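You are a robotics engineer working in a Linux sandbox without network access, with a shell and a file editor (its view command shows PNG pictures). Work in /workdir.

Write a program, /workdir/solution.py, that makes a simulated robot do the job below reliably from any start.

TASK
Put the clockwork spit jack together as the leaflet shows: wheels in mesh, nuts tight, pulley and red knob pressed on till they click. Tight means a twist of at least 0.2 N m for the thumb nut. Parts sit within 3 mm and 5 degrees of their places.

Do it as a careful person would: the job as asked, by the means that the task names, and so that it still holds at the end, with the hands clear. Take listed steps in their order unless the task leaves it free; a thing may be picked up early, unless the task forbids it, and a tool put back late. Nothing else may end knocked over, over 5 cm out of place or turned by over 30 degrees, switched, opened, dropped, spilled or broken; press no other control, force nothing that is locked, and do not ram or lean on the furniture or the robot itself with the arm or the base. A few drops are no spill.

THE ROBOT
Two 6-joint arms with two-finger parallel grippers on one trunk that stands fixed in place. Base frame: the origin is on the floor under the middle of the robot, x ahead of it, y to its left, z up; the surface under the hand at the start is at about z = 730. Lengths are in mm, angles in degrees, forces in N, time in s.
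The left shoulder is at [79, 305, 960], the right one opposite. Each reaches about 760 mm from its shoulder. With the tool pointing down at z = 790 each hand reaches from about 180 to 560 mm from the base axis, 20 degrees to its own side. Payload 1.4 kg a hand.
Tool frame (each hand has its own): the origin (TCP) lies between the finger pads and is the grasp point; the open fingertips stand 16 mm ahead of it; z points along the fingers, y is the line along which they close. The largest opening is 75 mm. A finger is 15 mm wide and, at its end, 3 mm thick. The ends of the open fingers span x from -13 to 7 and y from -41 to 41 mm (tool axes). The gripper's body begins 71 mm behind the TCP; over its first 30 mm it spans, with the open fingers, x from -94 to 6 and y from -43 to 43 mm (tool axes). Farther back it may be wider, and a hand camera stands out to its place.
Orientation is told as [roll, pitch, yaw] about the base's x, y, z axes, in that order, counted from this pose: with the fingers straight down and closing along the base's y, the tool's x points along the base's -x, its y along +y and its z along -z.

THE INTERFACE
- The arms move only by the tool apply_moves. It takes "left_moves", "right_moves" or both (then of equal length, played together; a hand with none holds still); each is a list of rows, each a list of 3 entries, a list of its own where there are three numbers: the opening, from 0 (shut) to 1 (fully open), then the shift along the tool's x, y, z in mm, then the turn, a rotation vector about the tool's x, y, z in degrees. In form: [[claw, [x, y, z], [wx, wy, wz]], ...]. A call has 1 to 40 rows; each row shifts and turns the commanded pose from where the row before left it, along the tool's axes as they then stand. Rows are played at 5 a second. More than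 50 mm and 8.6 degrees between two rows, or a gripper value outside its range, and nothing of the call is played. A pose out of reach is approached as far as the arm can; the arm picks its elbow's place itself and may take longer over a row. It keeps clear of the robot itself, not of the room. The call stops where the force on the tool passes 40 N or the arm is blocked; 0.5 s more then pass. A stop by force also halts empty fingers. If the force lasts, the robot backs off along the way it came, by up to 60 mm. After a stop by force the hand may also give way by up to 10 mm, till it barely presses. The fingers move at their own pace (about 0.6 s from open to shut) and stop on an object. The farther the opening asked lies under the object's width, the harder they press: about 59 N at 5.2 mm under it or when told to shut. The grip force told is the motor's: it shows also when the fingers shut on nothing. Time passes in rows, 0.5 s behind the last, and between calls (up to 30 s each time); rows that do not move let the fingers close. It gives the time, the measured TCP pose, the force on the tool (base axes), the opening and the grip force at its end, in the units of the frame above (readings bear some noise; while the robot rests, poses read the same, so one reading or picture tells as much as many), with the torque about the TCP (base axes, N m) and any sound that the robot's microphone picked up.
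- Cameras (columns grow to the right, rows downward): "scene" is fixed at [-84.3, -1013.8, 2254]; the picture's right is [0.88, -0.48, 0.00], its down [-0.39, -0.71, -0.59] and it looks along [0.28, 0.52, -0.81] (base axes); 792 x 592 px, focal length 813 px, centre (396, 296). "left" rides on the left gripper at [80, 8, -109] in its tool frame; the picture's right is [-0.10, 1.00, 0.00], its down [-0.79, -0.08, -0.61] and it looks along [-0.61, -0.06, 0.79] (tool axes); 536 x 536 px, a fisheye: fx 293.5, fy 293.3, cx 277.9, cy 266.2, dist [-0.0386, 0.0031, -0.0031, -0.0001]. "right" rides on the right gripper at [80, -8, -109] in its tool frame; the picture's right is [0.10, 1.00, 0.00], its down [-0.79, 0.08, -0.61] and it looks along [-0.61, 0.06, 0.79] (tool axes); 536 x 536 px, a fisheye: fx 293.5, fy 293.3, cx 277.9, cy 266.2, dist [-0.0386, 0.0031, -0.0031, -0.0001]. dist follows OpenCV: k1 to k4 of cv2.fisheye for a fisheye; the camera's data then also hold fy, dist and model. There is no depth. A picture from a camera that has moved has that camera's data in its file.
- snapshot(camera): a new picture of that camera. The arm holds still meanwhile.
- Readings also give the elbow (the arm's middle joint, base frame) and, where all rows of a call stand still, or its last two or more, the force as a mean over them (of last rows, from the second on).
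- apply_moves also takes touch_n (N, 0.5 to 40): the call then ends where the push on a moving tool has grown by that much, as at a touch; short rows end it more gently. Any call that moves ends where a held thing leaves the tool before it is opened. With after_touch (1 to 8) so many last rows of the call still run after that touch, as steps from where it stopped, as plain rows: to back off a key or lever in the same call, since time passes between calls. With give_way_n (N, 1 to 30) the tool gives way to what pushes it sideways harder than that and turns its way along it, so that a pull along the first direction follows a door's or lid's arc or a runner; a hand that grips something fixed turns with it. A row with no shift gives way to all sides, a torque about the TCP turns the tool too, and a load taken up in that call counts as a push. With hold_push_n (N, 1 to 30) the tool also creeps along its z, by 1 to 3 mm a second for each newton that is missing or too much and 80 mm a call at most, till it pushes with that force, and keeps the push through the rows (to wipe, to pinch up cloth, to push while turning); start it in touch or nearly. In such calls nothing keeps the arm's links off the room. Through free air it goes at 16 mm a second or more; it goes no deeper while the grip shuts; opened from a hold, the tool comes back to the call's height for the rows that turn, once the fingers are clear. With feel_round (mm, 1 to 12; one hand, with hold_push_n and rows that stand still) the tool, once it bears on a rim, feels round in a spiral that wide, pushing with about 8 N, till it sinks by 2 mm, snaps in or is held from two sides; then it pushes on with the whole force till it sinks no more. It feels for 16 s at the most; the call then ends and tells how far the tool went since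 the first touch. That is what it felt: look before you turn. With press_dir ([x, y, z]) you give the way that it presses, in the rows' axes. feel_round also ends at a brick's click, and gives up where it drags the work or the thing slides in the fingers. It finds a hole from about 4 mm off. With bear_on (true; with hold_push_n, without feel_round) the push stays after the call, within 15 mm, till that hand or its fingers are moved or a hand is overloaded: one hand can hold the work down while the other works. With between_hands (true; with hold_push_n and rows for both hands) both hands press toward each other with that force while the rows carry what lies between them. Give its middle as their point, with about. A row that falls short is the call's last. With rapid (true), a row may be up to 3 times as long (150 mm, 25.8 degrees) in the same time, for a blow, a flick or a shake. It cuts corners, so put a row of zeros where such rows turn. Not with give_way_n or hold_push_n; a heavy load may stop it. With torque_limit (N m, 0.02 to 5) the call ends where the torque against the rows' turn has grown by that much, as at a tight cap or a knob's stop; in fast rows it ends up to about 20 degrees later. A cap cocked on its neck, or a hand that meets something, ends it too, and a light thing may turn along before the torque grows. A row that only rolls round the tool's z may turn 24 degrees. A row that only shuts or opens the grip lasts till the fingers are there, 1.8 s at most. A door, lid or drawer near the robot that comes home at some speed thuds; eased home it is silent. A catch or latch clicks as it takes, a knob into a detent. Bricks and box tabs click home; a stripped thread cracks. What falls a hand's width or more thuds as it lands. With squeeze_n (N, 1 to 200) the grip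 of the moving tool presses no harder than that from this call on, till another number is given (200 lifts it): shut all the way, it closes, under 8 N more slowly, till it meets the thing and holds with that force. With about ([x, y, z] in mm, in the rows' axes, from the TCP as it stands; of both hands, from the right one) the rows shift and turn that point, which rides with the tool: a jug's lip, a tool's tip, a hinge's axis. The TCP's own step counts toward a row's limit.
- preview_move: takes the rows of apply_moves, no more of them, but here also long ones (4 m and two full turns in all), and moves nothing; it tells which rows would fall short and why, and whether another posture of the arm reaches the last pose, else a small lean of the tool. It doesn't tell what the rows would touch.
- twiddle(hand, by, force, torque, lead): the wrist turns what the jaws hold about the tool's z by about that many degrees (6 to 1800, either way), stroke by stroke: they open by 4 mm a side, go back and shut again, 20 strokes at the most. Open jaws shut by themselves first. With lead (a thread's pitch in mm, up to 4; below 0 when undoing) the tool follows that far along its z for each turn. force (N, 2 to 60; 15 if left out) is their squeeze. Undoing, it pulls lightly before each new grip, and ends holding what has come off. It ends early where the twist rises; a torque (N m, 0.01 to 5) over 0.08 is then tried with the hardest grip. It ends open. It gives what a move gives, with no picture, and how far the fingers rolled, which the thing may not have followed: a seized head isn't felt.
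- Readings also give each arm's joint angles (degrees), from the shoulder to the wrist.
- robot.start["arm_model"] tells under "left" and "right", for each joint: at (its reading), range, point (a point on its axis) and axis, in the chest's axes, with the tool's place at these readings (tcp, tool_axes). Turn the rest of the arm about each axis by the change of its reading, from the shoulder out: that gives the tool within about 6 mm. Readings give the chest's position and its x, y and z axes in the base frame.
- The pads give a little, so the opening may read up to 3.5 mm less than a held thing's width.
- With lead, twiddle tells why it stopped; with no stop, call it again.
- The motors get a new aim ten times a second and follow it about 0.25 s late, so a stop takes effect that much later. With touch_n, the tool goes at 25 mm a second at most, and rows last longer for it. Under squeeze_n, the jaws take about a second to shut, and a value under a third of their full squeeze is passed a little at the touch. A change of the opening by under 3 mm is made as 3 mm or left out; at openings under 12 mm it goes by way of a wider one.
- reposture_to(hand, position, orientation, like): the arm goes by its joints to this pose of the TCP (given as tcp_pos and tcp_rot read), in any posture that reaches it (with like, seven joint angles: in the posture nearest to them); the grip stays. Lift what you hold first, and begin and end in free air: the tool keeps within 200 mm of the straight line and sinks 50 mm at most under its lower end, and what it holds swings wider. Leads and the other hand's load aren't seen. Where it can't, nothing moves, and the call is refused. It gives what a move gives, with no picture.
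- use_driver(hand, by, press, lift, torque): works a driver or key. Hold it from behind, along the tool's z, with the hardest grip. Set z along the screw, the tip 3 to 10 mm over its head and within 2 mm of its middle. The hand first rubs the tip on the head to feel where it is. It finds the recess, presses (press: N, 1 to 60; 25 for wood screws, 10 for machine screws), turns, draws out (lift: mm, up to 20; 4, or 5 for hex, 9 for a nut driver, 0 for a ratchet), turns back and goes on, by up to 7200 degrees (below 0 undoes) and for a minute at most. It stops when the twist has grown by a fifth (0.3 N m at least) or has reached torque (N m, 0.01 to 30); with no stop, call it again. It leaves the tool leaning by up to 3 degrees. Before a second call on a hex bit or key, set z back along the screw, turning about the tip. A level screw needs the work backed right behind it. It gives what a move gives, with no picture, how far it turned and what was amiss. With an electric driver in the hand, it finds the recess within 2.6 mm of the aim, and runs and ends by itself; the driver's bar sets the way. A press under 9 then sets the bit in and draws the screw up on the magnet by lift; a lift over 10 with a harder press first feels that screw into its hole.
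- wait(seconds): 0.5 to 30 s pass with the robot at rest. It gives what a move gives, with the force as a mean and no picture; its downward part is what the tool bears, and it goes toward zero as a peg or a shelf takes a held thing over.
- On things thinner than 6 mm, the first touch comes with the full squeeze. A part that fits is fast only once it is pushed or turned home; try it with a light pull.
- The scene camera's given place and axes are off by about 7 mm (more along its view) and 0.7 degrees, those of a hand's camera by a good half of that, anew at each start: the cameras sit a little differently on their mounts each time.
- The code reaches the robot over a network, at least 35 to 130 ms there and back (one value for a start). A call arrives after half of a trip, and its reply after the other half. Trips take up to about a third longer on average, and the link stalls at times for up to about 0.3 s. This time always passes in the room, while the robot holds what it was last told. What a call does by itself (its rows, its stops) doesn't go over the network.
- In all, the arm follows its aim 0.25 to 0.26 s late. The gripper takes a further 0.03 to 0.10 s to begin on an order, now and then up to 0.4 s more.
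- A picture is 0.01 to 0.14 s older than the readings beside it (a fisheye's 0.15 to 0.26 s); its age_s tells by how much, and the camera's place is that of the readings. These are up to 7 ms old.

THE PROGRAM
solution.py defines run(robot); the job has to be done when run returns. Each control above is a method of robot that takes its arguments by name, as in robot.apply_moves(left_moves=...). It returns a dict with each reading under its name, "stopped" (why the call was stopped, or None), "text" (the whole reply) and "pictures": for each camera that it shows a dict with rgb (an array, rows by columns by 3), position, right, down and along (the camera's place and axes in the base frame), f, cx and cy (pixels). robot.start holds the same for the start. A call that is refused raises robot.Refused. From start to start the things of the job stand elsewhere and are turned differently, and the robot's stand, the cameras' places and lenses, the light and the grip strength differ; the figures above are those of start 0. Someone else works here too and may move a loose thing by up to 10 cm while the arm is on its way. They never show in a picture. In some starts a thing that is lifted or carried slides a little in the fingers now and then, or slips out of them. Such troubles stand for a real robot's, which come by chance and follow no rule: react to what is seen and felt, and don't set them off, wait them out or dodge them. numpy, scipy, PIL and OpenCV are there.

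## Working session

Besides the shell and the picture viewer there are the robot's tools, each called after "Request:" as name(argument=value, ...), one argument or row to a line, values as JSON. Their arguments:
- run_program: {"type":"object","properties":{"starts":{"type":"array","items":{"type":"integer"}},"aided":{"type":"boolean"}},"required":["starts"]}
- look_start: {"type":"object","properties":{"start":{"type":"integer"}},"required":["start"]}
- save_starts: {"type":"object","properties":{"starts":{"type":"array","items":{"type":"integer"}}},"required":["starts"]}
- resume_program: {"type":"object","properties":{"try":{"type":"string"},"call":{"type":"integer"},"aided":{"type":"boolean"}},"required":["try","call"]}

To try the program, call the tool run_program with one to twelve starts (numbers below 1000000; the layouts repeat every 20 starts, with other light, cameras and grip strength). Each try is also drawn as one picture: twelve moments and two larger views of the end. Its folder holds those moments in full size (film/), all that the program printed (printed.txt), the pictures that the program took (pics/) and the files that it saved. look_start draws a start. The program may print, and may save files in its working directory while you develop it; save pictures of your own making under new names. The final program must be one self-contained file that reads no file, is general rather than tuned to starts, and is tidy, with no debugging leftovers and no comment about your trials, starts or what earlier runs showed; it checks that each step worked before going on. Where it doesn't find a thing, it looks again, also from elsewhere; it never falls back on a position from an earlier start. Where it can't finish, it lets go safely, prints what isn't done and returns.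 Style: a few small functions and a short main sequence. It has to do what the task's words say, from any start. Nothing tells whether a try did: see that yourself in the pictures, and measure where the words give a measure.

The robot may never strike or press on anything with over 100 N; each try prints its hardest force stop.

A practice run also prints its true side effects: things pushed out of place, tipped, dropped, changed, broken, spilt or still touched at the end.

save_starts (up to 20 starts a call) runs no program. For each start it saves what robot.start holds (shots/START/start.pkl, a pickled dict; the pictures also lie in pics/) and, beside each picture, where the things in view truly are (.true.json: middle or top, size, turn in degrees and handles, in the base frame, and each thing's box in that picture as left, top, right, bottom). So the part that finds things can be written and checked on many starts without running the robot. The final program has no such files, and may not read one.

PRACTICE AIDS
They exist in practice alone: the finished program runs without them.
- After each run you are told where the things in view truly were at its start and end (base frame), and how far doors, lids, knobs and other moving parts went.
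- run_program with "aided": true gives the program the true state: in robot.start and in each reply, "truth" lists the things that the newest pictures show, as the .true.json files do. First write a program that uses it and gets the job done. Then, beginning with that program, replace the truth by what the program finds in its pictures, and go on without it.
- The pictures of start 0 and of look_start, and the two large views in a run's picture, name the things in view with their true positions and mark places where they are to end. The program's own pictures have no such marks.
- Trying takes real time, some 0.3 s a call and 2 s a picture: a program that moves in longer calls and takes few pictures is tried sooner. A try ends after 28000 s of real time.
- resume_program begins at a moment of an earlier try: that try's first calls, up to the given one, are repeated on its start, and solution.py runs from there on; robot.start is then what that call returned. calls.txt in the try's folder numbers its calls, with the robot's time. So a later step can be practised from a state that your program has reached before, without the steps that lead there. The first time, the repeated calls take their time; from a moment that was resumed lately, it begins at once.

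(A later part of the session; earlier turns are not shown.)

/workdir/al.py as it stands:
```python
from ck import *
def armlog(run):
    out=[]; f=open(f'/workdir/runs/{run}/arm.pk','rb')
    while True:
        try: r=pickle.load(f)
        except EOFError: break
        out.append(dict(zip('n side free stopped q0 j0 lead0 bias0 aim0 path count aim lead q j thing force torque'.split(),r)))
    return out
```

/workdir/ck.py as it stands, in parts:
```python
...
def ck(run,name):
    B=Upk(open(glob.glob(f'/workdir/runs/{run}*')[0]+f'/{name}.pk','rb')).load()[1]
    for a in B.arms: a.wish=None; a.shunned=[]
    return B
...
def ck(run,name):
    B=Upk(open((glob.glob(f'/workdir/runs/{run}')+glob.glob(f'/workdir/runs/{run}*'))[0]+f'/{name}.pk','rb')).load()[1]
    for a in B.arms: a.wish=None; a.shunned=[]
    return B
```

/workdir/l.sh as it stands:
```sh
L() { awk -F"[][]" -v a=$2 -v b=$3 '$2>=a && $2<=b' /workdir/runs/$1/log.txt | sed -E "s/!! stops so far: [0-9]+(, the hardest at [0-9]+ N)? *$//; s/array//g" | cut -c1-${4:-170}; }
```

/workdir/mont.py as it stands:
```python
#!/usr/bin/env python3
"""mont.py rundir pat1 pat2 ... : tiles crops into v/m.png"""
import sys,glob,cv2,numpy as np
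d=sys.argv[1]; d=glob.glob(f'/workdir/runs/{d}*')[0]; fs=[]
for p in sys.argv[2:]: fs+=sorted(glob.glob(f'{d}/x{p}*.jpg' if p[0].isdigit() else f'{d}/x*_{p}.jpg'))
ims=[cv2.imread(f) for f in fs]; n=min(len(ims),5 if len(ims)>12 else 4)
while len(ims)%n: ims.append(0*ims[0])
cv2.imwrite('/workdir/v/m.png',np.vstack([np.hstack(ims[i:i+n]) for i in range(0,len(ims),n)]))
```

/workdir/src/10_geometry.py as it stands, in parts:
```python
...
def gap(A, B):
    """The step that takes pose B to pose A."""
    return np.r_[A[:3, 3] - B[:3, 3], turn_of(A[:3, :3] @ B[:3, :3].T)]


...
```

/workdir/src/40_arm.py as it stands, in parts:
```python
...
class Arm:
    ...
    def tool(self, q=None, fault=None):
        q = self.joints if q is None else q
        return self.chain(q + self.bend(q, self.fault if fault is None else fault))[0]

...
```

```bash
cd /workdir && for r in runs/0[34]*_start*; do awk '/===== s13/{f=1} /===== s14/{f=0} f' $r/log.txt | grep -E "approach|down|TROUBLE" | sed "s/^/$(basename $r) /" | cut -c1-150 > /tmp/o; [ $(wc -l < /tmp/o) -gt 1 ] && cat /tmp/o; done; echo; grep -H "TROUBLE" runs/04[23]*/log.txt | sed 's/.*TROUBLE//' | cut -c1-50 | sort | uniq -c | sort -rn
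```

```text
031_start17 [876] ## approach key right 88 [7.5 5.3 0.1 0.1 0.  3.9] 4.6 [-1.3  0.  43.9] [ 0.2  0.  -1. ]
031_start17 [876] ## TROUBLE the key isn't where it was
031_start17 [888] ## approach key right 106 [-0.5 -0.2 -0.1  0.   0.  -0.5] 4.6 [-1.3  0.  43.9] [ 0.2  0.  -1. ]
040_start14 [1120] ## approach key right 255 [-0.5 -1.2 -0.8  1.8  1.3 -0.5] 44.8 [ 0.  12.  37.5] [-0.  -0.9 -0.3]
040_start14 [1133] ## TROUBLE the fingers missed the key
040_start14 [1136] r 7  [488.4, -503.6, 725.6] F [0.3, 0.9, 2.1] M [-0.02, -0.05, 0.02] w 16.1 0.1 !! right hand out of reach, approached as far as th
040_start14 [1154] ## TROUBLE travel [ 16.4 -14.2 -13.1  -3.8  -5.1  -0.2]
040_start14 [1157] ## TROUBLE travel [ 19.9 -14.3 -14.   -4.3  -5.4  -0.2]
040_start14 [1160] ## TROUBLE the arm doesn't get to its place
040_start14 [1164] ## approach key right 40 [-0.9 -0.3 -0.1  0.6  0.2 -1. ] 12.4 [ -0.  -11.2  10.1] [0.  1.  0.2]
040_start14 [1175] ## down [-0.5 -1.1 -0.5 -0.  -0.1 -0. ] [-0.8 -0.1  2.1]
040_start14 [1193] ## approach key right 206 [-1.8  0.7 -0.4 -0.7  0.4 -0. ] 44.8 [ 0.  12.  37.5] [-0.  -0.9 -0.3]
040_start14 [1208] ## down [ 2.3  1.6 -0.3  0.7 -0.6  0.1] [-2.4 -2.4  2.5]
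040_start14 [1215] ## approach key right 49 [-1.   1.2 -0.   0.  -0.   0.1] 4.6 [-1.3  0.  43.9] [ 0.2  0.  -1. ]
040_start18 [1045] ## approach key right 110 [ 0.6 -0.1 -0.2  0.3 -0.  -0.2] 12.4 [ 0.  11.2 10.1] [-0.  -1.   0.2]
040_start18 [1056] ## down [ 0.1 -1.8  0.8 -0.1 -0.  -0.1] [ 1.6 -0.9  5.5]
040_start18 [1075] ## approach key right 231 [-0.7  1.4 -0.  -0.1  0.2  0. ] 44.8 [ 0.  12.  37.5] [-0.  -0.9 -0.3]
040_start18 [1092] ## down [ 0.3  0.7 -0.5  0.6 -0.5 -0. ] [ 0.3 -0.4  2.3]
040_start18 [1101] ## approach key left 30 [ 0.4 -4.7 -0.  -0.1  0.1 -1.6] 4.6 [-1.3  0.  43.9] [ 0.2  0.  -1. ]
043_start31 [915] ## approach key right 157 [ 1.  -0.7 -0.7 -1.9  2.2 -1.3] 12.4 [ -0.  -11.   12.6] [ 0.   0.9 -0.3]
043_start31 [928] ## down [ 1.3 -0.8 -0.4  0.1 -0.3  0.1] [-2.4 -2.   0.8]
043_start31 [950] ## approach key left 182 [-0.  -0.2  0.1 -0.2 -0.4  0.3] 12.4 [ -0.  -10.5  13.8] [ 0.   0.9 -0.5]
043_start31 [964] ## down [-0.8 -0.5  0.5 -0.5  0.1 -0.2] [-2.7 -0.2  1.7]
043_start31 [972] ## approach key left 2 [ -9.4 -13.3  -0.    0.   -0.   11.2] 4.6 [-1.3  0.  43.9] [ 0.2  0.  -1. ]
043_start31 [972] ## TROUBLE the key isn't where it was
043_start31 [987] ## TROUBLE the key isn't where it was
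043_start31 [1242] ## TROUBLE a key is nowhere to be seen
043_start31 [1361] ## TROUBLE a key is nowhere to be seen
043_start31 [1481] ## TROUBLE a key is nowhere to be seen
043_start34 [917] ## approach key right 64 [-1.4  1.4 -0.1  0.1  0.3  0.1] 12.4 [ 0.  11.2 10.1] [-0.  -1.   0.2]
043_start34 [930] ## down [-1.  -0.5  2.1 -0.1  0.2  0. ] [-2.2 -0.1  8.1]
043_start34 [950] ## approach key right 194 [-0.2  2.2  0.1  0.9  0.3 -0. ] 44.8 [ -0.  -12.   37.5] [ 0.   0.9 -0.3]
043_start34 [966] ## down [ 1.8  2.3  1.   0.9 -0.9  0.3] [ 0.7 -0.5  2.9]
043_start34 [976] ## approach key left 36 [ 1.1 -2.3 -0.   0.  -0.   2. ] 4.6 [-1.3  0.  43.9] [ 0.2  0.  -1. ]
043_start38 [849] ## approach key right 79 [-0.1  1.   0.  -0.1  0.2  0.3] 12.4 [ 0.  11.2 10.1] [-0.  -1.   0.2]
043_start38 [862] ## down [-3.6  0.7  1.2  0.   1.  -0. ] [-1.8  1.   6.2]
043_start38 [881] ## approach key right 285 [-2.2  1.5  0.  -0.2 -0.1 -0.1] 44.8 [ 0.  12.  37.5] [-0.  -0.9 -0.3]
043_start38 [897] ## down [ 2.   2.2 -0.5  0.6 -0.8  0.4] [-0.6  0.   1.9]
043_start38 [907] ## approach key left 51 [-0.5 -2.6 -0.  -0.  -0.   1.8] 4.6 [-1.3  0.  43.9] [ 0.2  0.  -1. ]

      3  the thumb nut has slipped out of the fingers
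      3  a key is nowhere to be seen
      2  the red knob isn't where it was
      2  the ratchet isn't where it was
      2  the ratchet has slipped out of the fingers
      2  the key isn't where it was
      2  the bell has slipped out of the fingers
      2  a pose is out of reach
      1  travel [173.4  28.   35.6  -6.2   5.8  -0.6]
      1  travel [141.1  21.9  32.5  -4.3   4.8  -0. ]
      1  travel [13.1 15.3 13.8  3.1 -3.1 -0.2]
      1  there is no free way for the hand
      1  the spring barrel has slipped out of the fingers
      1  the small wheel has slipped out of the fingers
      1  the pulley doesn't click
      1  the pillar sits too high
      1  the pillar isn't where it was
      1  the pillar has slipped out of the fingers
      1  the frame isn't where it was
      1  the fingers missed the thumb nut
      1  the fingers don't get round the pawl
      1  the fingers don't get round the large wheelawk: fatal: cannot open file `runs/033_start0/log.txt' for reading: No such file or directory
```

```bash
cd /workdir && . ./l.sh; L 043_start24 163 270 180 | grep "##"; L 043_start24 411 540 180 | grep "##"
```

```text
[163] ## jack 0.71 [-1.5 -1.6  1.9  0.2  0.   0.4]
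[163] ## ===== s0 clock 436.2 cpu 85 MB 331 03:42
[163] ## plan spring barrel 0 cost 1.5 3.2 1
[169] ## approach spring barrel left 292 [-0.9  0.2 -0.3  0.   0.2  0. ] 16 [-3.5  0.  50.6] [ 0.5  0.  -0.9]
[169] ## way in [0. 0. 0.]
[172] ## at [ 0.9 -1.1  0.9] [-0.  -0.2 -0.2  0.  -0.1 -0.1]
[175] ## in hand (140, ([ 0.1, -0.6,  0.3,  0.2,  0.4, -0.1])) (149, ([ 0.1, -0.5,  0.4,  0.2,  0.6, -0. ])) 
[175] ## next True 3.3 0
[175] ## next True 3.3 0
[178] ## TROUBLE the spring barrel has slipped out of the fingers
[193] ## review bell 175
[193] ## review large wheel 146
[193] ## review pillar 79
[193] ## review thumb nut 71
[193] ## review ratchet 66
[193] ## found spring barrel 251 [505.4  50.6 769.3] 0
[193] ## plan spring barrel 0 cost 1.3 0.8 1
[197] ## approach spring barrel left 292 [-0.4 -0.8 -0.  -0.   0.   0. ] 16 [-1.3  0.  46.3] [ 0.2  0.  -1. ]
[197] ## way in [0. 0. 0.]
[200] ## at [ 1.3 -0.   1.3] [ 0.  -0.1 -0.1  0.1 -0.  -0.1]
[203] ## in hand (153, ([-0. , -0.4, -0.1,  0. ,  0.5,  0.2])) (152, ([ 0. , -0.4, -0.2,  0.1,  0.5,  0.2])) 
[203] ## next True 0.8 0
[203] ## next True 0.8 0
[207] ## in hand (76, ([-0.2, -0. ,  0.2, -0.1, -0.1,  0. ])) (72, ([-0.1, -0. ,  0.2, -0.1, -0. ,  0. ])) 
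[207] ## jack 0.73 [ 0.8 -2.3  0.3  0.   0.   0.2]
[210] ## tap [0. 0.] 0.0 [ 0.1 -0.3 -9.4] [-0.1 -1.1 -1.7] 2078.87
[211] ## slide 0 [0. 0.] 60 [ 0.1 -0.2 59.2] [0. 0. 0.] [ 0.5 -0.5 -1.2]
[212] ## slide 0 [0. 0.] 48 [ 0.2 -0.2 48.5] [-0.  -0.1  0. ] [ 0.4 -0.7 -1. ]
[213] ## slide 0 [0. 0.] 36 [ 0.5 -0.3 35.6] [-0.1 -0.1  0. ] [ 0.1  0.  -1.3]
[214] ## slide 0 [0. 0.] 24 [ 0.6  0.  23.1] [ 0.  -0.1 -0. ] [ 0.3 -0.1 -1.5]
[215] ## slide 0 [0. 0.] 12 [ 0.6 -0.4 11.7] [-0.1 -0.2 -0. ] [-0.1 -0.4 -0.9]
[216] ## slide 0 [0. 0.] -4 [ 0.7 -0.6 -0.9] [-0.2 -0.3 -0.1] [-0.3  0.5  3.4]
[216] ## end [ 0.7 -0.6 -0.9 -0.2 -0.3 -0.1]
[220] ## jack 0.7 [ 0.  -0.2  0.3 -0.2  0.1 -0. ]
[220] ## height spring barrel 1 [(0.36, 0.1), (0.29, 0.8), (0.18, 5.2), (0.16, 7.9), (0.11, 10.5)] [ 0.4 -0.4  0.1 -0.4 -0.2 -0.1]
[220] ## ===== s1 clock 549.2 cpu 90 MB 331 03:43
[220] ## plan large wheel 0 cost 1.2 0.9 1
[223] ## approach large wheel left 148 [-1.3 -1.   0.1 -0.   0.1 -0. ] 15.6 [-1.6  0.  52.4] [ 0.3  0.  -0.9]
[223] ## way in [0. 0. 0.]
[228] ## at [ 4.6 -0.2  4.4] [ 0.  -0.2  0.2 -0.2 -0.1  0.1]
[228] ## TROUBLE the fingers don't get round the large wheel
[244] ## inspect large wheel 119 ((1.8150450447037292, 0.17761102902863488), 0)
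[244] ## plan large wheel 0 cost 1.2 0.9 1
[247] ## approach large wheel left 162 [-1.5 -0.5 -0.5  0.  -0.  -0. ] 15.6 [-1.6  0.  52.4] [ 0.3  0.  -0.9]
[247] ## way in [0. 0. 0.]
[249] ## at [ 0.7 -0.4  2.3] [-0.  -0.   0.1 -0.1  0.   0. ]
[252] ## in hand (87, ([-1.1, -0.1, -0.3, -0.2, -0.3,  0.2])) (87, ([-1.1, -0.1, -0.3, -0.2, -0.3,  0.2])) 
[252] ## next True 0.8 0
[252] ## next True 0.8 0
[256] ## in hand (52, ([ 0.3,  0.1, -0.2, -0.1,  0.4, -0. ])) (53, ([ 0.4, -0. , -0.1, -0.1,  0.7, -0. ])) 
[256] ## jack 0.6 [-0.2 -0.1 -0.9 -0.2  0.2 -0.1]
[261] ## tap [0. 0.] 0.0 [-0.1  0.  -8.9] [1.  0.  0.2] 1141.65
[262] ## slide 0 [0. 0.] 25 [ 0.2 -0.  24.8] [ 0.1 -0.  -0. ] [0.5 0.  0. ]
[263] ## slide 0 [0. 0.] 13 [ 0.1 -0.1 13. ] [0.2 0.1 0.2] [0.  0.7 1.3]
[264] ## slide 0 [0. 0.] -4 [ 0.1 -0.5  0.4] [-0.   0.3 -0. ] [-0.8  0.1  6.3]
[264] ## end [ 0.1 -0.5  0.4 -0.   0.3 -0. ]
[268] ## jack 0.6 [-0.8 -0.6  0.6 -0.2  0.1 -0.1]
[268] ## height large wheel 1 [(0.48, 0.3), (0.48, 0.6), (0.22, 5.9), (0.16, 7.9), (0.13, 12.5)] [-0.2  0.   0.6 -0.1  0.3  0.2]
[268] ## ===== s2 clock 642.7 cpu 94 MB 331 03:44
[268] ## plan small wheel 0 cost 1.5 0.4 1
[411] ## jack 0.63 [-1.6  2.   0.2  0.2 -0.   0.2]
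[411] ## jack 0.58 [-0.2 -0.6 -1.4 -0.1  0.2 -0. ]
[411] ## jack 0.64 [-0.8 -0.8 -0.3 -0.1  0.1 -0.2]
[411] ## jack 0.53 [-0.  -1.   0.2 -0.1 -0.  -0.1]
[411] ## height fly 4 [(0.35, -0.4), (0.35, 0.0), (0.14, 4.7), (0.24, 10.4), (0.23, 10.8)] [ 0.1 -0.2  0.   0.1 -0.1 -0.1]
[411] ## ===== s4 clock 969.9 cpu 111 MB 333 03:47
[427] ## inspect pillar 58 ((0.3319774717015999, 0.8599831838983296), 90)
[427] ## plan pillar 90 cost 2.0 15.7 54
[430] ## approach pillar left 69 [ 5.1 -2.3 -0.6  0.   1.4 -1.7] 15.6 [11.  0. 40.] [-1.  0. -0.]
[430] ## way in [0. 0. 0.]
[432] ## at [ 0.4 -0.9  1.1] [-0.   0.  -0.2  0.1 -0.   0. ]
[435] ## in hand (16, ([ 0.2,  0.1,  0.2, -0. ,  0.2, -0.1])) (25, ([ 3.1, -0.3,  2.6,  0. ,  6.3,  0.3])) 
[435] ## next False 16.6 90
[439] ## in hand (16, ([-0.1,  0.3,  0.3, -0. ,  0.4, -0.3])) (29, ([-3.8, -0.8,  8.4,  0.1,  1.5,  0.7])) 
[441] ## down [-3.1  1.3  0.6  0.1  0.7  0.1] [-2.1 -1.   6.6]
[456] ## inspect pillar 80 ((7.192771725980932, 0.2804646370985276), 90)
[456] ## plan pillar 90 cost 3.7 6.1 54
[460] ## approach pillar left 49 [ 3.4 -1.8  0.2 -0.4  0.  -4.3] 15.6 [-10.7   0.   50.5] [ 0.9  0.  -0.5]
[460] ## way in [0. 0. 0.]
[465] ## at [ 1.3 -0.7  0.2] [-0.1 -0.2 -0.2 -0.3  0.2 -0.2]
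[468] ## in hand (26, ([ 0.6, -0.3, -0.6,  0.1,  0.5, -0.8])) (51, ([-4.9, -0.3, 15.5,  0.1, -7.1, -0.1])) 
[468] ## next False 6.1 0
[472] ## in hand (42, ([-0.1, -0.3, -0. ,  0.1, -0.1,  0.2])) (64, ([-1.1, -0.4,  1.1,  0.1, -5.7,  0.1])) 
[475] ## down [ 3.2 -3.4  0.6 -0.4 -0.4  0.1] [-2.7  1.2  1.3]
[491] ## inspect pillar 95 ((2.0274982455014414, 2.1137073328807534), 90)
[491] ## plan pillar 90 cost 3.9 7.0 54
[495] ## approach pillar left 77 [ 1.2 -0.7  0.1  0.  -0.1  0.2] 15.6 [11.6  0.  49.1] [-0.8  0.  -0.6]
[495] ## way in [0. 0. 0.]
[498] ## at [ 0.7 -0.8  0.4] [-0.  -0.  -0.2 -0.1  0.   0.1]
[501] ## in hand (22, ([-0.8, -0.7, -0.2,  0.4,  0.4,  0.4])) (21, ([ -5.5,   0.1, -11.4,  -0. , -10.7,   0. ])) 
[501] ## next False 7.0 0
[506] ## in hand (28, ([ 0.4,  0. , -0.3,  0. ,  0.2,  0.1])) (31, ([ 1.3,  0.1, -1.4, -0. ,  0.5,  0.1])) 
[509] ## down [ 0.7 -1.9  0.9 -0.9  0.3  0.2] [-4.6  1.5  2.6]
[512] ## plan pillar 0 cost 1.3 0.9 1
[515] ## approach pillar left 146 [-0.8  0.9 -0.1 -0.1  0.  -0. ] 15.6 [-2.4  0.  48.6] [ 0.3  0.  -0.9]
[515] ## way in [0. 0. 0.]
[520] ## at [0.7 0.1 2. ] [-0.1 -0.2 -0.3  0.1 -0.  -0.1]
[523] ## in hand (112, ([-1.6, -0.3, -0.5, -0. , -0. ,  0.1])) (110, ([-1.6, -0.3, -0.5, -0.1,  0. ,  0.2])) 
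[523] ## next True 1.3 0
[523] ## next True 1.3 0
[527] ## in hand (53, ([ 0.3, -0.1, -0.3,  0.1,  0.1, -0. ])) (52, ([ 0.6, -0. , -1.2,  0.1, -0.7, -0.1])) 
[527] ## jack 0.51 [ 0.8 -2.3 -0.6 -0.1  0.  -0.2]
[530] ## tap [0. 0.] 0.0 [-0.6  0.8 -9.4] [ 0.4 -0.3  0.8] 1799.52
[531] ## slide 0 [0. 0.] 51 [-0.4  0.8 49.9] [0.1 0.4 0. ] [0.2 0.4 0.6]
[532] ## slide 0 [0. 0.] 39 [-0.3  0.6 38.2] [0.1 0.4 0.1] [0.8 0.5 0.3]
[533] ## slide 0 [0. 0.] 27 [-0.4  0.6 25.9] [0.1 0.1 0. ] [ 0.6  0.1 -0.3]
[534] ## slide 0 [0. 0.] 15 [-0.4  0.6 14. ] [ 0.1  0.1 -0. ] [0.7 0.1 0.1]
[535] ## slide 0 [0. 0.] -4 [ 0.1 -0.  -0.2] [ 0.1  0.1 -0. ] [-0.7  0.5  3.4]
[535] ## end [ 0.1 -0.  -0.2  0.1  0.1 -0. ]
[539] ## jack 0.53 [-0.3  0.5  1.2 -0.2 -0.2 -0.1]
[539] ## height pillar 1 [(0.48, -0.2), (0.31, 3.7), (0.29, 4.9), (0.13, 9.4), (0.15, 10.9)] [-0.1  0.2 -0.2 -0.2 -0.3 -0.1]
[539] ## ===== s5 clock 1263.9 cpu 132 MB 345 03:49
[539] ## plan pillar 0 cost 1.2 0.4 1
```

```bash
cd /workdir && . ./l.sh; L 043_start24 223 229 180; L 043_start24 456 511 180 | grep -v anchor; python3 mont.py 043_start24 0460 0468 0472 0491 0495 0501 0506 0515
```

```text
[223] ## approach large wheel left 148 [-1.3 -1.   0.1 -0.   0.1 -0. ] 15.6 [-1.6  0.  52.4] [ 0.3  0.  -0.9]
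[223] ## way in [0. 0. 0.]
[224] l 4  [566.4, 193.7, 808.3] F [-0.3, 0.1, 0.1] M [-0.02, 0.02, 0.02] w 29.6 0.1 
[225] l 4  [566.0, 192.9, 793.1] F [0.2, 0.8, 1.3] M [-0.01, 0.05, 0.03] w 29.6 0.1 
[226] l 2  [570.3, 196.8, 798.8] F [4.1, -0.6, -1.2] M [0.03, 0.05, -0.02] w 29.6 0.0 
[227] l 2  [569.7, 193.5, 795.6] F [0.0, 0.2, 0.7] M [-0.01, 0.03, -0.02] w 29.6 0.0 
[228] l 2  [563.4, 196.5, 790.8] F [-0.7, -0.2, -0.3] M [0.01, 0.0, 0.0] w 29.6 0.1 
[228] ## at [ 4.6 -0.2  4.4] [ 0.  -0.2  0.2 -0.2 -0.1  0.1]
[228] ## TROUBLE the fingers don't get round the large wheel
[229] l 1  [563.3, 195.3, 790.6] F [-1.3, -0.3, 0.2] M [0.0, 0.02, 0.02] w 29.6 0.0 
[456] ## inspect pillar 80 ((7.192771725980932, 0.2804646370985276), 90)
[456] ## plan pillar 90 cost 3.7 6.1 54
[458] l 40  [323.2, 264.8, 838.4] F [1.7, -0.7, -0.3] M [-0.01, 0.06, 0.01] w 30.4 0.0 
[459] l 12  [321.9, 260.1, 769.7] F [-0.4, -0.3, 0.9] M [-0.02, 0.01, 0.04] w 30.4 0.1 
[460] ## approach pillar left 49 [ 3.4 -1.8  0.2 -0.4  0.  -4.3] 15.6 [-10.7   0.   50.5] [ 0.9  0.  -0.5]
[460] ## way in [0. 0. 0.]
[461] l 3  [325.0, 259.5, 760.3] F [0.5, -1.0, 1.2] M [-0.02, 0.04, 0.01] w 30.4 0.1 
[462] l 4  [322.9, 260.1, 746.2] F [-1.0, -0.3, 3.4] M [-0.05, 0.07, 0.03] w 30.4 0.1 
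[463] l 2  [323.5, 259.7, 746.8] F [0.2, 0.4, -0.5] M [0.01, 0.0, 0.03] w 30.4 0.0 
[464] l 2  [323.7, 259.7, 747.0] F [-0.1, -0.2, -0.7] M [-0.03, 0.02, 0.0] w 30.4 0.1 
[465] l 2  [323.7, 259.6, 747.0] F [-0.1, -1.5, -1.0] M [0.0, -0.01, 0.01] w 30.4 0.0 
[465] ## at [ 1.3 -0.7  0.2] [-0.1 -0.2 -0.2 -0.3  0.2 -0.2]
[466] l 1 {'squeeze_n': 60} [324.6, 259.2, 747.1] F [1.2, -0.9, 0.0] M [-0.03, -0.01, -0.01] w 14.0 55.2 
[467] l 4  [327.1, 258.8, 766.5] F [0.1, -0.9, -1.1] M [-0.05, -0.02, -0.01] w 14.0 55.1 
[468] ## in hand (26, ([ 0.6, -0.3, -0.6,  0.1,  0.5, -0.8])) (51, ([-4.9, -0.3, 15.5,  0.1, -7.1, -0.1])) 
[468] ## next False 6.1 0
[470] l 40  [499.2, -39.4, 854.1] F [-3.0, 4.9, 0.1] M [0.0, 0.01, 0.01] w 14.0 55.6 
[471] l 20  [523.2, -157.1, 813.6] F [-0.3, 0.2, 0.1] M [0.02, 0.0, 0.03] w 14.0 55.2 
[472] ## in hand (42, ([-0.1, -0.3, -0. ,  0.1, -0.1,  0.2])) (64, ([-1.1, -0.4,  1.1,  0.1, -5.7,  0.1])) 
[473] l 2  [525.4, -153.5, 799.8] F [-1.5, 1.3, 1.0] M [0.06, 0.02, 0.0] w 14.0 55.6 
[474] l 4  [529.0, -155.7, 797.4] F [-2.3, 2.1, 0.6] M [0.02, 0.01, 0.02] w 14.0 54.9 
[475] l 2  [530.8, -157.4, 797.3] F [-2.7, 1.2, 1.3] M [0.01, 0.01, 0.04] w 14.0 54.4 
[475] ## down [ 3.2 -3.4  0.6 -0.4 -0.4  0.1] [-2.7  1.2  1.3]
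[476] l 1  [529.7, -159.0, 798.4] F [0.7, -1.2, 0.1] M [0.01, 0.0, 0.0] w 14.0 54.9 
[477] l 1  [529.8, -158.8, 798.1] F [-0.3, 1.1, -0.3] M [0.01, 0.02, 0.02] w 29.2 0.1 
[478] l 5  [531.4, -157.8, 824.1] F [1.6, -1.9, -0.9] M [-0.03, -0.01, -0.02] w 29.2 0.0 
[480] l 40  [496.8, 255.4, 823.5] F [0.1, -0.3, -1.7] M [0.02, -0.05, -0.03] w 74.6 0.1 
[481] l 23  [429.7, 344.3, 784.2] F [0.1, -0.2, 0.6] M [0.02, 0.03, -0.02] w 74.6 0.1 
[484] l 37  [458.4, 299.9, 802.8] F [-0.2, 1.2, 0.9] M [0.01, 0.01, 0.0] w 74.6 0.1 
[487] l 27  [446.4, 259.7, 806.4] F [1.2, -0.3, -0.6] M [-0.04, 0.04, -0.02] w 74.6 0.0 
[490] l 27  [450.1, 305.6, 805.0] F [-1.8, -0.3, 0.3] M [0.0, 0.02, 0.0] w 74.6 0.0 
[491] ## inspect pillar 95 ((2.0274982455014414, 2.1137073328807534), 90)
[491] ## plan pillar 90 cost 3.9 7.0 54
[493] l 40  [424.8, 282.3, 855.8] F [1.5, 0.1, -0.3] M [-0.02, 0.05, 0.08] w 30.0 0.0 
[494] l 30  [402.4, 282.2, 770.9] F [0.3, -0.5, 0.8] M [-0.01, 0.04, 0.02] w 30.0 0.1 
[495] ## approach pillar left 77 [ 1.2 -0.7  0.1  0.  -0.1  0.2] 15.6 [11.6  0.  49.1] [-0.8  0.  -0.6]
[495] ## way in [0. 0. 0.]
[496] l 2  [408.2, 282.0, 760.8] F [-0.3, -0.3, 1.4] M [0.01, 0.04, -0.04] w 30.0 0.1 
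[497] l 4  [404.7, 286.3, 745.8] F [-1.2, -0.6, 3.3] M [0.05, 0.04, 0.03] w 30.0 0.0 
[498] l 2  [407.6, 283.6, 747.9] F [-0.7, 0.8, -1.7] M [-0.03, 0.02, -0.02] w 30.0 0.0 
[498] ## at [ 0.7 -0.8  0.4] [-0.  -0.  -0.2 -0.1  0.   0.1]
[499] l 1 {'squeeze_n': 60} [409.6, 283.5, 748.8] F [-0.7, 0.5, 0.8] M [-0.04, 0.01, -0.01] w 14.0 55.2 
[500] l 4  [410.5, 281.7, 769.8] F [0.0, 0.1, -1.6] M [0.02, -0.01, -0.04] w 14.0 55.2 
[501] ## in hand (22, ([-0.8, -0.7, -0.2,  0.4,  0.4,  0.4])) (21, ([ -5.5,   0.1, -11.4,  -0. , -10.7,   0. ])) 
[501] ## next False 7.0 0
[503] l 40  [488.8, 162.8, 847.2] F [-2.1, 1.1, -0.3] M [0.03, -0.03, 0.0] w 13.8 55.3 
[504] l 40  [536.9, 53.7, 849.3] F [-1.5, -0.1, 0.7] M [0.04, 0.03, -0.03] w 13.8 54.7 
[505] l 6  [535.6, 53.6, 807.7] F [0.0, 0.1, -0.3] M [0.09, -0.02, -0.03] w 13.8 54.7 
[506] ## in hand (28, ([ 0.4,  0. , -0.3,  0. ,  0.2,  0.1])) (31, ([ 1.3,  0.1, -1.4, -0. ,  0.5,  0.1])) 
[507] l 2  [539.0, 56.2, 795.7] F [-4.6, -0.6, 0.7] M [0.03, 0.01, 0.02] w 13.8 55.4 
[508] l 4  [539.5, 56.6, 792.0] F [-0.9, 0.5, 0.1] M [0.04, 0.0, -0.03] w 13.8 55.0 
[509] l 2  [538.5, 53.1, 791.8] F [-4.6, 1.5, 2.6] M [0.0, -0.05, 0.0] w 13.8 55.1 
[509] ## down [ 0.7 -1.9  0.9 -0.9  0.3  0.2] [-4.6  1.5  2.6]
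[510] l 1  [539.3, 53.4, 792.8] F [-1.2, 0.2, -1.4] M [-0.04, -0.02, -0.05] w 13.8 54.8 
[511] l 1  [539.6, 54.2, 792.5] F [-1.3, 0.6, -0.5] M [0.02, 0.0, -0.01] w 29.8 0.1 
```

View /workdir/v/m.png

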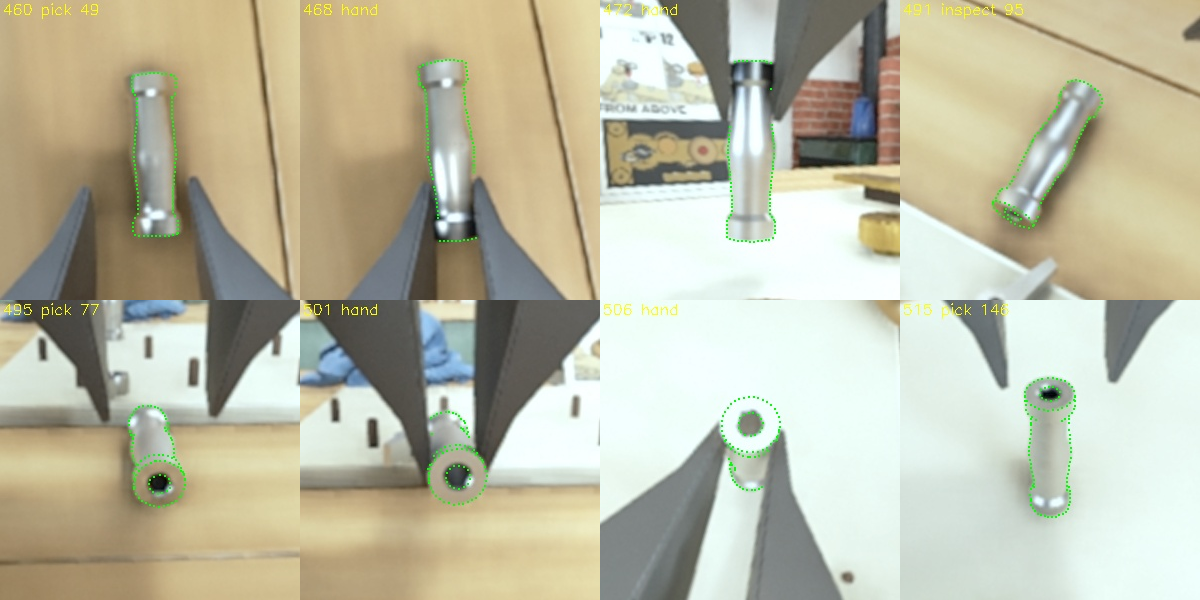

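```bash
cd /workdir && cat > _s.py <<'E'
from al import *
np.set_printoptions(precision=2,suppress=True,linewidth=220)
for run in sorted(os.listdir('runs')):
    if run[:3] not in ('042','043'): continue
    B=ck(run,'bring_frame'); L=armlog(run)
    for side in 'left','right':
        a=B.arms[side=='right']
        R=[r for r in L if r['side']==side and r['free'] and not r['stopped'] and r['thing']!='frame' and r['count']==2]
        if len(R)<20: continue
        way=np.array([np.clip((r['path'][-1]-r['j0'])/.08,-1,1) for r in R]); miss=np.array([r['path'][-1]-r['j'] for r in R])
        e=[np.linalg.norm(gap(a.tool(r['path'][-1]),a.tool(r['j']))[:3]) for r in R]
        m=np.abs(way)>.99
        print(run[4:],side[0],len(R),'under',np.array([np.mean((way*miss)[m[:,k],k]) for k in range(6)]),'sd',np.array([np.std((way*miss)[m[:,k],k]) for k in range(6)]),'err',np.percentile(e,[50,90,100]).round(1))
E
python3 _s.py
```

```text
start0 r 51 under [ 0.04 -0.04  0.09  0.04 -0.   -0.01] sd [0.11 0.23 0.47 0.33 0.14 0.13] err [1.3 2.7 4.5]
start2 l 45 under [-0.02 -0.07 -0.04 -0.08 -0.09 -0.02] sd [0.11 0.24 0.25 0.18 0.13 0.11] err [1.7 3.4 4.6]
start2 r 45 under [-0.02 -0.07 -0.04  0.01 -0.07 -0.12] sd [0.11 0.2  0.23 0.24 0.14 0.15] err [1.4 2.7 5.4]
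start3 l 74 under [ 0.02  0.    0.09 -0.02  0.02 -0.01] sd [0.16 0.25 0.32 0.3  0.11 0.13] err [1.8 2.8 6.3]
start3 r 50 under [-0.   -0.04  0.03 -0.08  0.02 -0.03] sd [0.12 0.2  0.26 0.22 0.11 0.15] err [1.5 2.7 4.2]
start5 l 66 under [ 0.03  0.04  0.06 -0.08 -0.03 -0.05] sd [0.12 0.39 0.51 0.35 0.11 0.16] err [2.  3.9 5.4]
start5 r 46 under [ 0.07  0.03  0.11 -0.05  0.01 -0.07] sd [0.1  0.22 0.36 0.32 0.12 0.14] err [1.8 2.9 4. ]
start8 l 45 under [-0.04 -0.02  0.07 -0.19  0.05 -0.04] sd [0.16 0.25 0.35 0.34 0.15 0.18] err [2.1 3.5 4.4]
start8 r 70 under [ 0.01  0.04  0.02 -0.07 -0.05 -0.08] sd [0.12 0.24 0.41 0.31 0.13 0.14] err [1.6 3.1 4.5]
start9 l 44 under [-0.05 -0.02  0.01 -0.05 -0.06 -0.13] sd [0.2  0.23 0.22 0.24 0.15 0.15] err [1.7 2.6 4.1]
start9 r 35 under [ 0.05  0.03  0.01 -0.17 -0.05 -0.01] sd [0.12 0.19 0.21 0.28 0.09 0.12] err [1.3 2.9 4.4]
start24 l 47 under [-0.02  0.   -0.   -0.04 -0.01 -0.06] sd [0.19 0.22 0.31 0.25 0.17 0.14] err [1.8 3.5 6.4]
start24 r 37 under [ 0.02  0.   -0.02 -0.13  0.04  0.03] sd [0.12 0.29 0.35 0.26 0.14 0.12] err [1.7 3.2 5.8]
start27 l 48 under [ 0.04  0.03 -0.02 -0.14  0.02 -0.03] sd [0.14 0.2  0.4  0.29 0.16 0.2 ] err [1.8 3.4 3.8]
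start27 r 74 under [ 0.02  0.01  0.04 -0.05 -0.05 -0.04] sd [0.11 0.2  0.36 0.29 0.17 0.15] err [1.6 3.1 5. ]
start31 l 58 under [ 0.04  0.06  0.05  0.12  0.01 -0.03] sd [0.13 0.35 0.61 0.7  0.11 0.17] err [1.8 4.9 8.2]
start31 r 39 under [ 0.01  0.02 -0.01 -0.13 -0.07 -0.1 ] sd [0.11 0.33 0.52 0.32 0.14 0.15] err [ 1.6  5.3 14.9]
start34 l 50 under [-0.04 -0.07 -0.03 -0.01 -0.13 -0.02] sd [0.16 0.23 0.27 0.2  0.13 0.12] err [1.8 3.2 4.8]
start34 r 74 under [-0.01 -0.   -0.   -0.11 -0.02 -0.04] sd [0.17 0.24 0.32 0.31 0.14 0.12] err [1.8 3.1 4.1]
start38 l 34 under [ 0.03  0.04  0.1  -0.02 -0.06 -0.03] sd [0.11 0.26 0.75 0.39 0.11 0.15] err [2.  5.8 8.1]
start38 r 56 under [-0.04  0.02  0.01 -0.01 -0.08 -0.  ] sd [0.13 0.21 0.22 0.31 0.15 0.14] err [1.7 3.1 4.6]
start39 l 47 under [-0.05 -0.08  0.02 -0.14 -0.05 -0.06] sd [0.2  0.2  0.31 0.24 0.14 0.17] err [1.8 3.4 6.5]
start39 r 72 under [-0.01 -0.02  0.11  0.06 -0.04 -0.09] sd [0.12 0.28 0.53 0.28 0.13 0.13] err [1.8 3.3 6.5]
```

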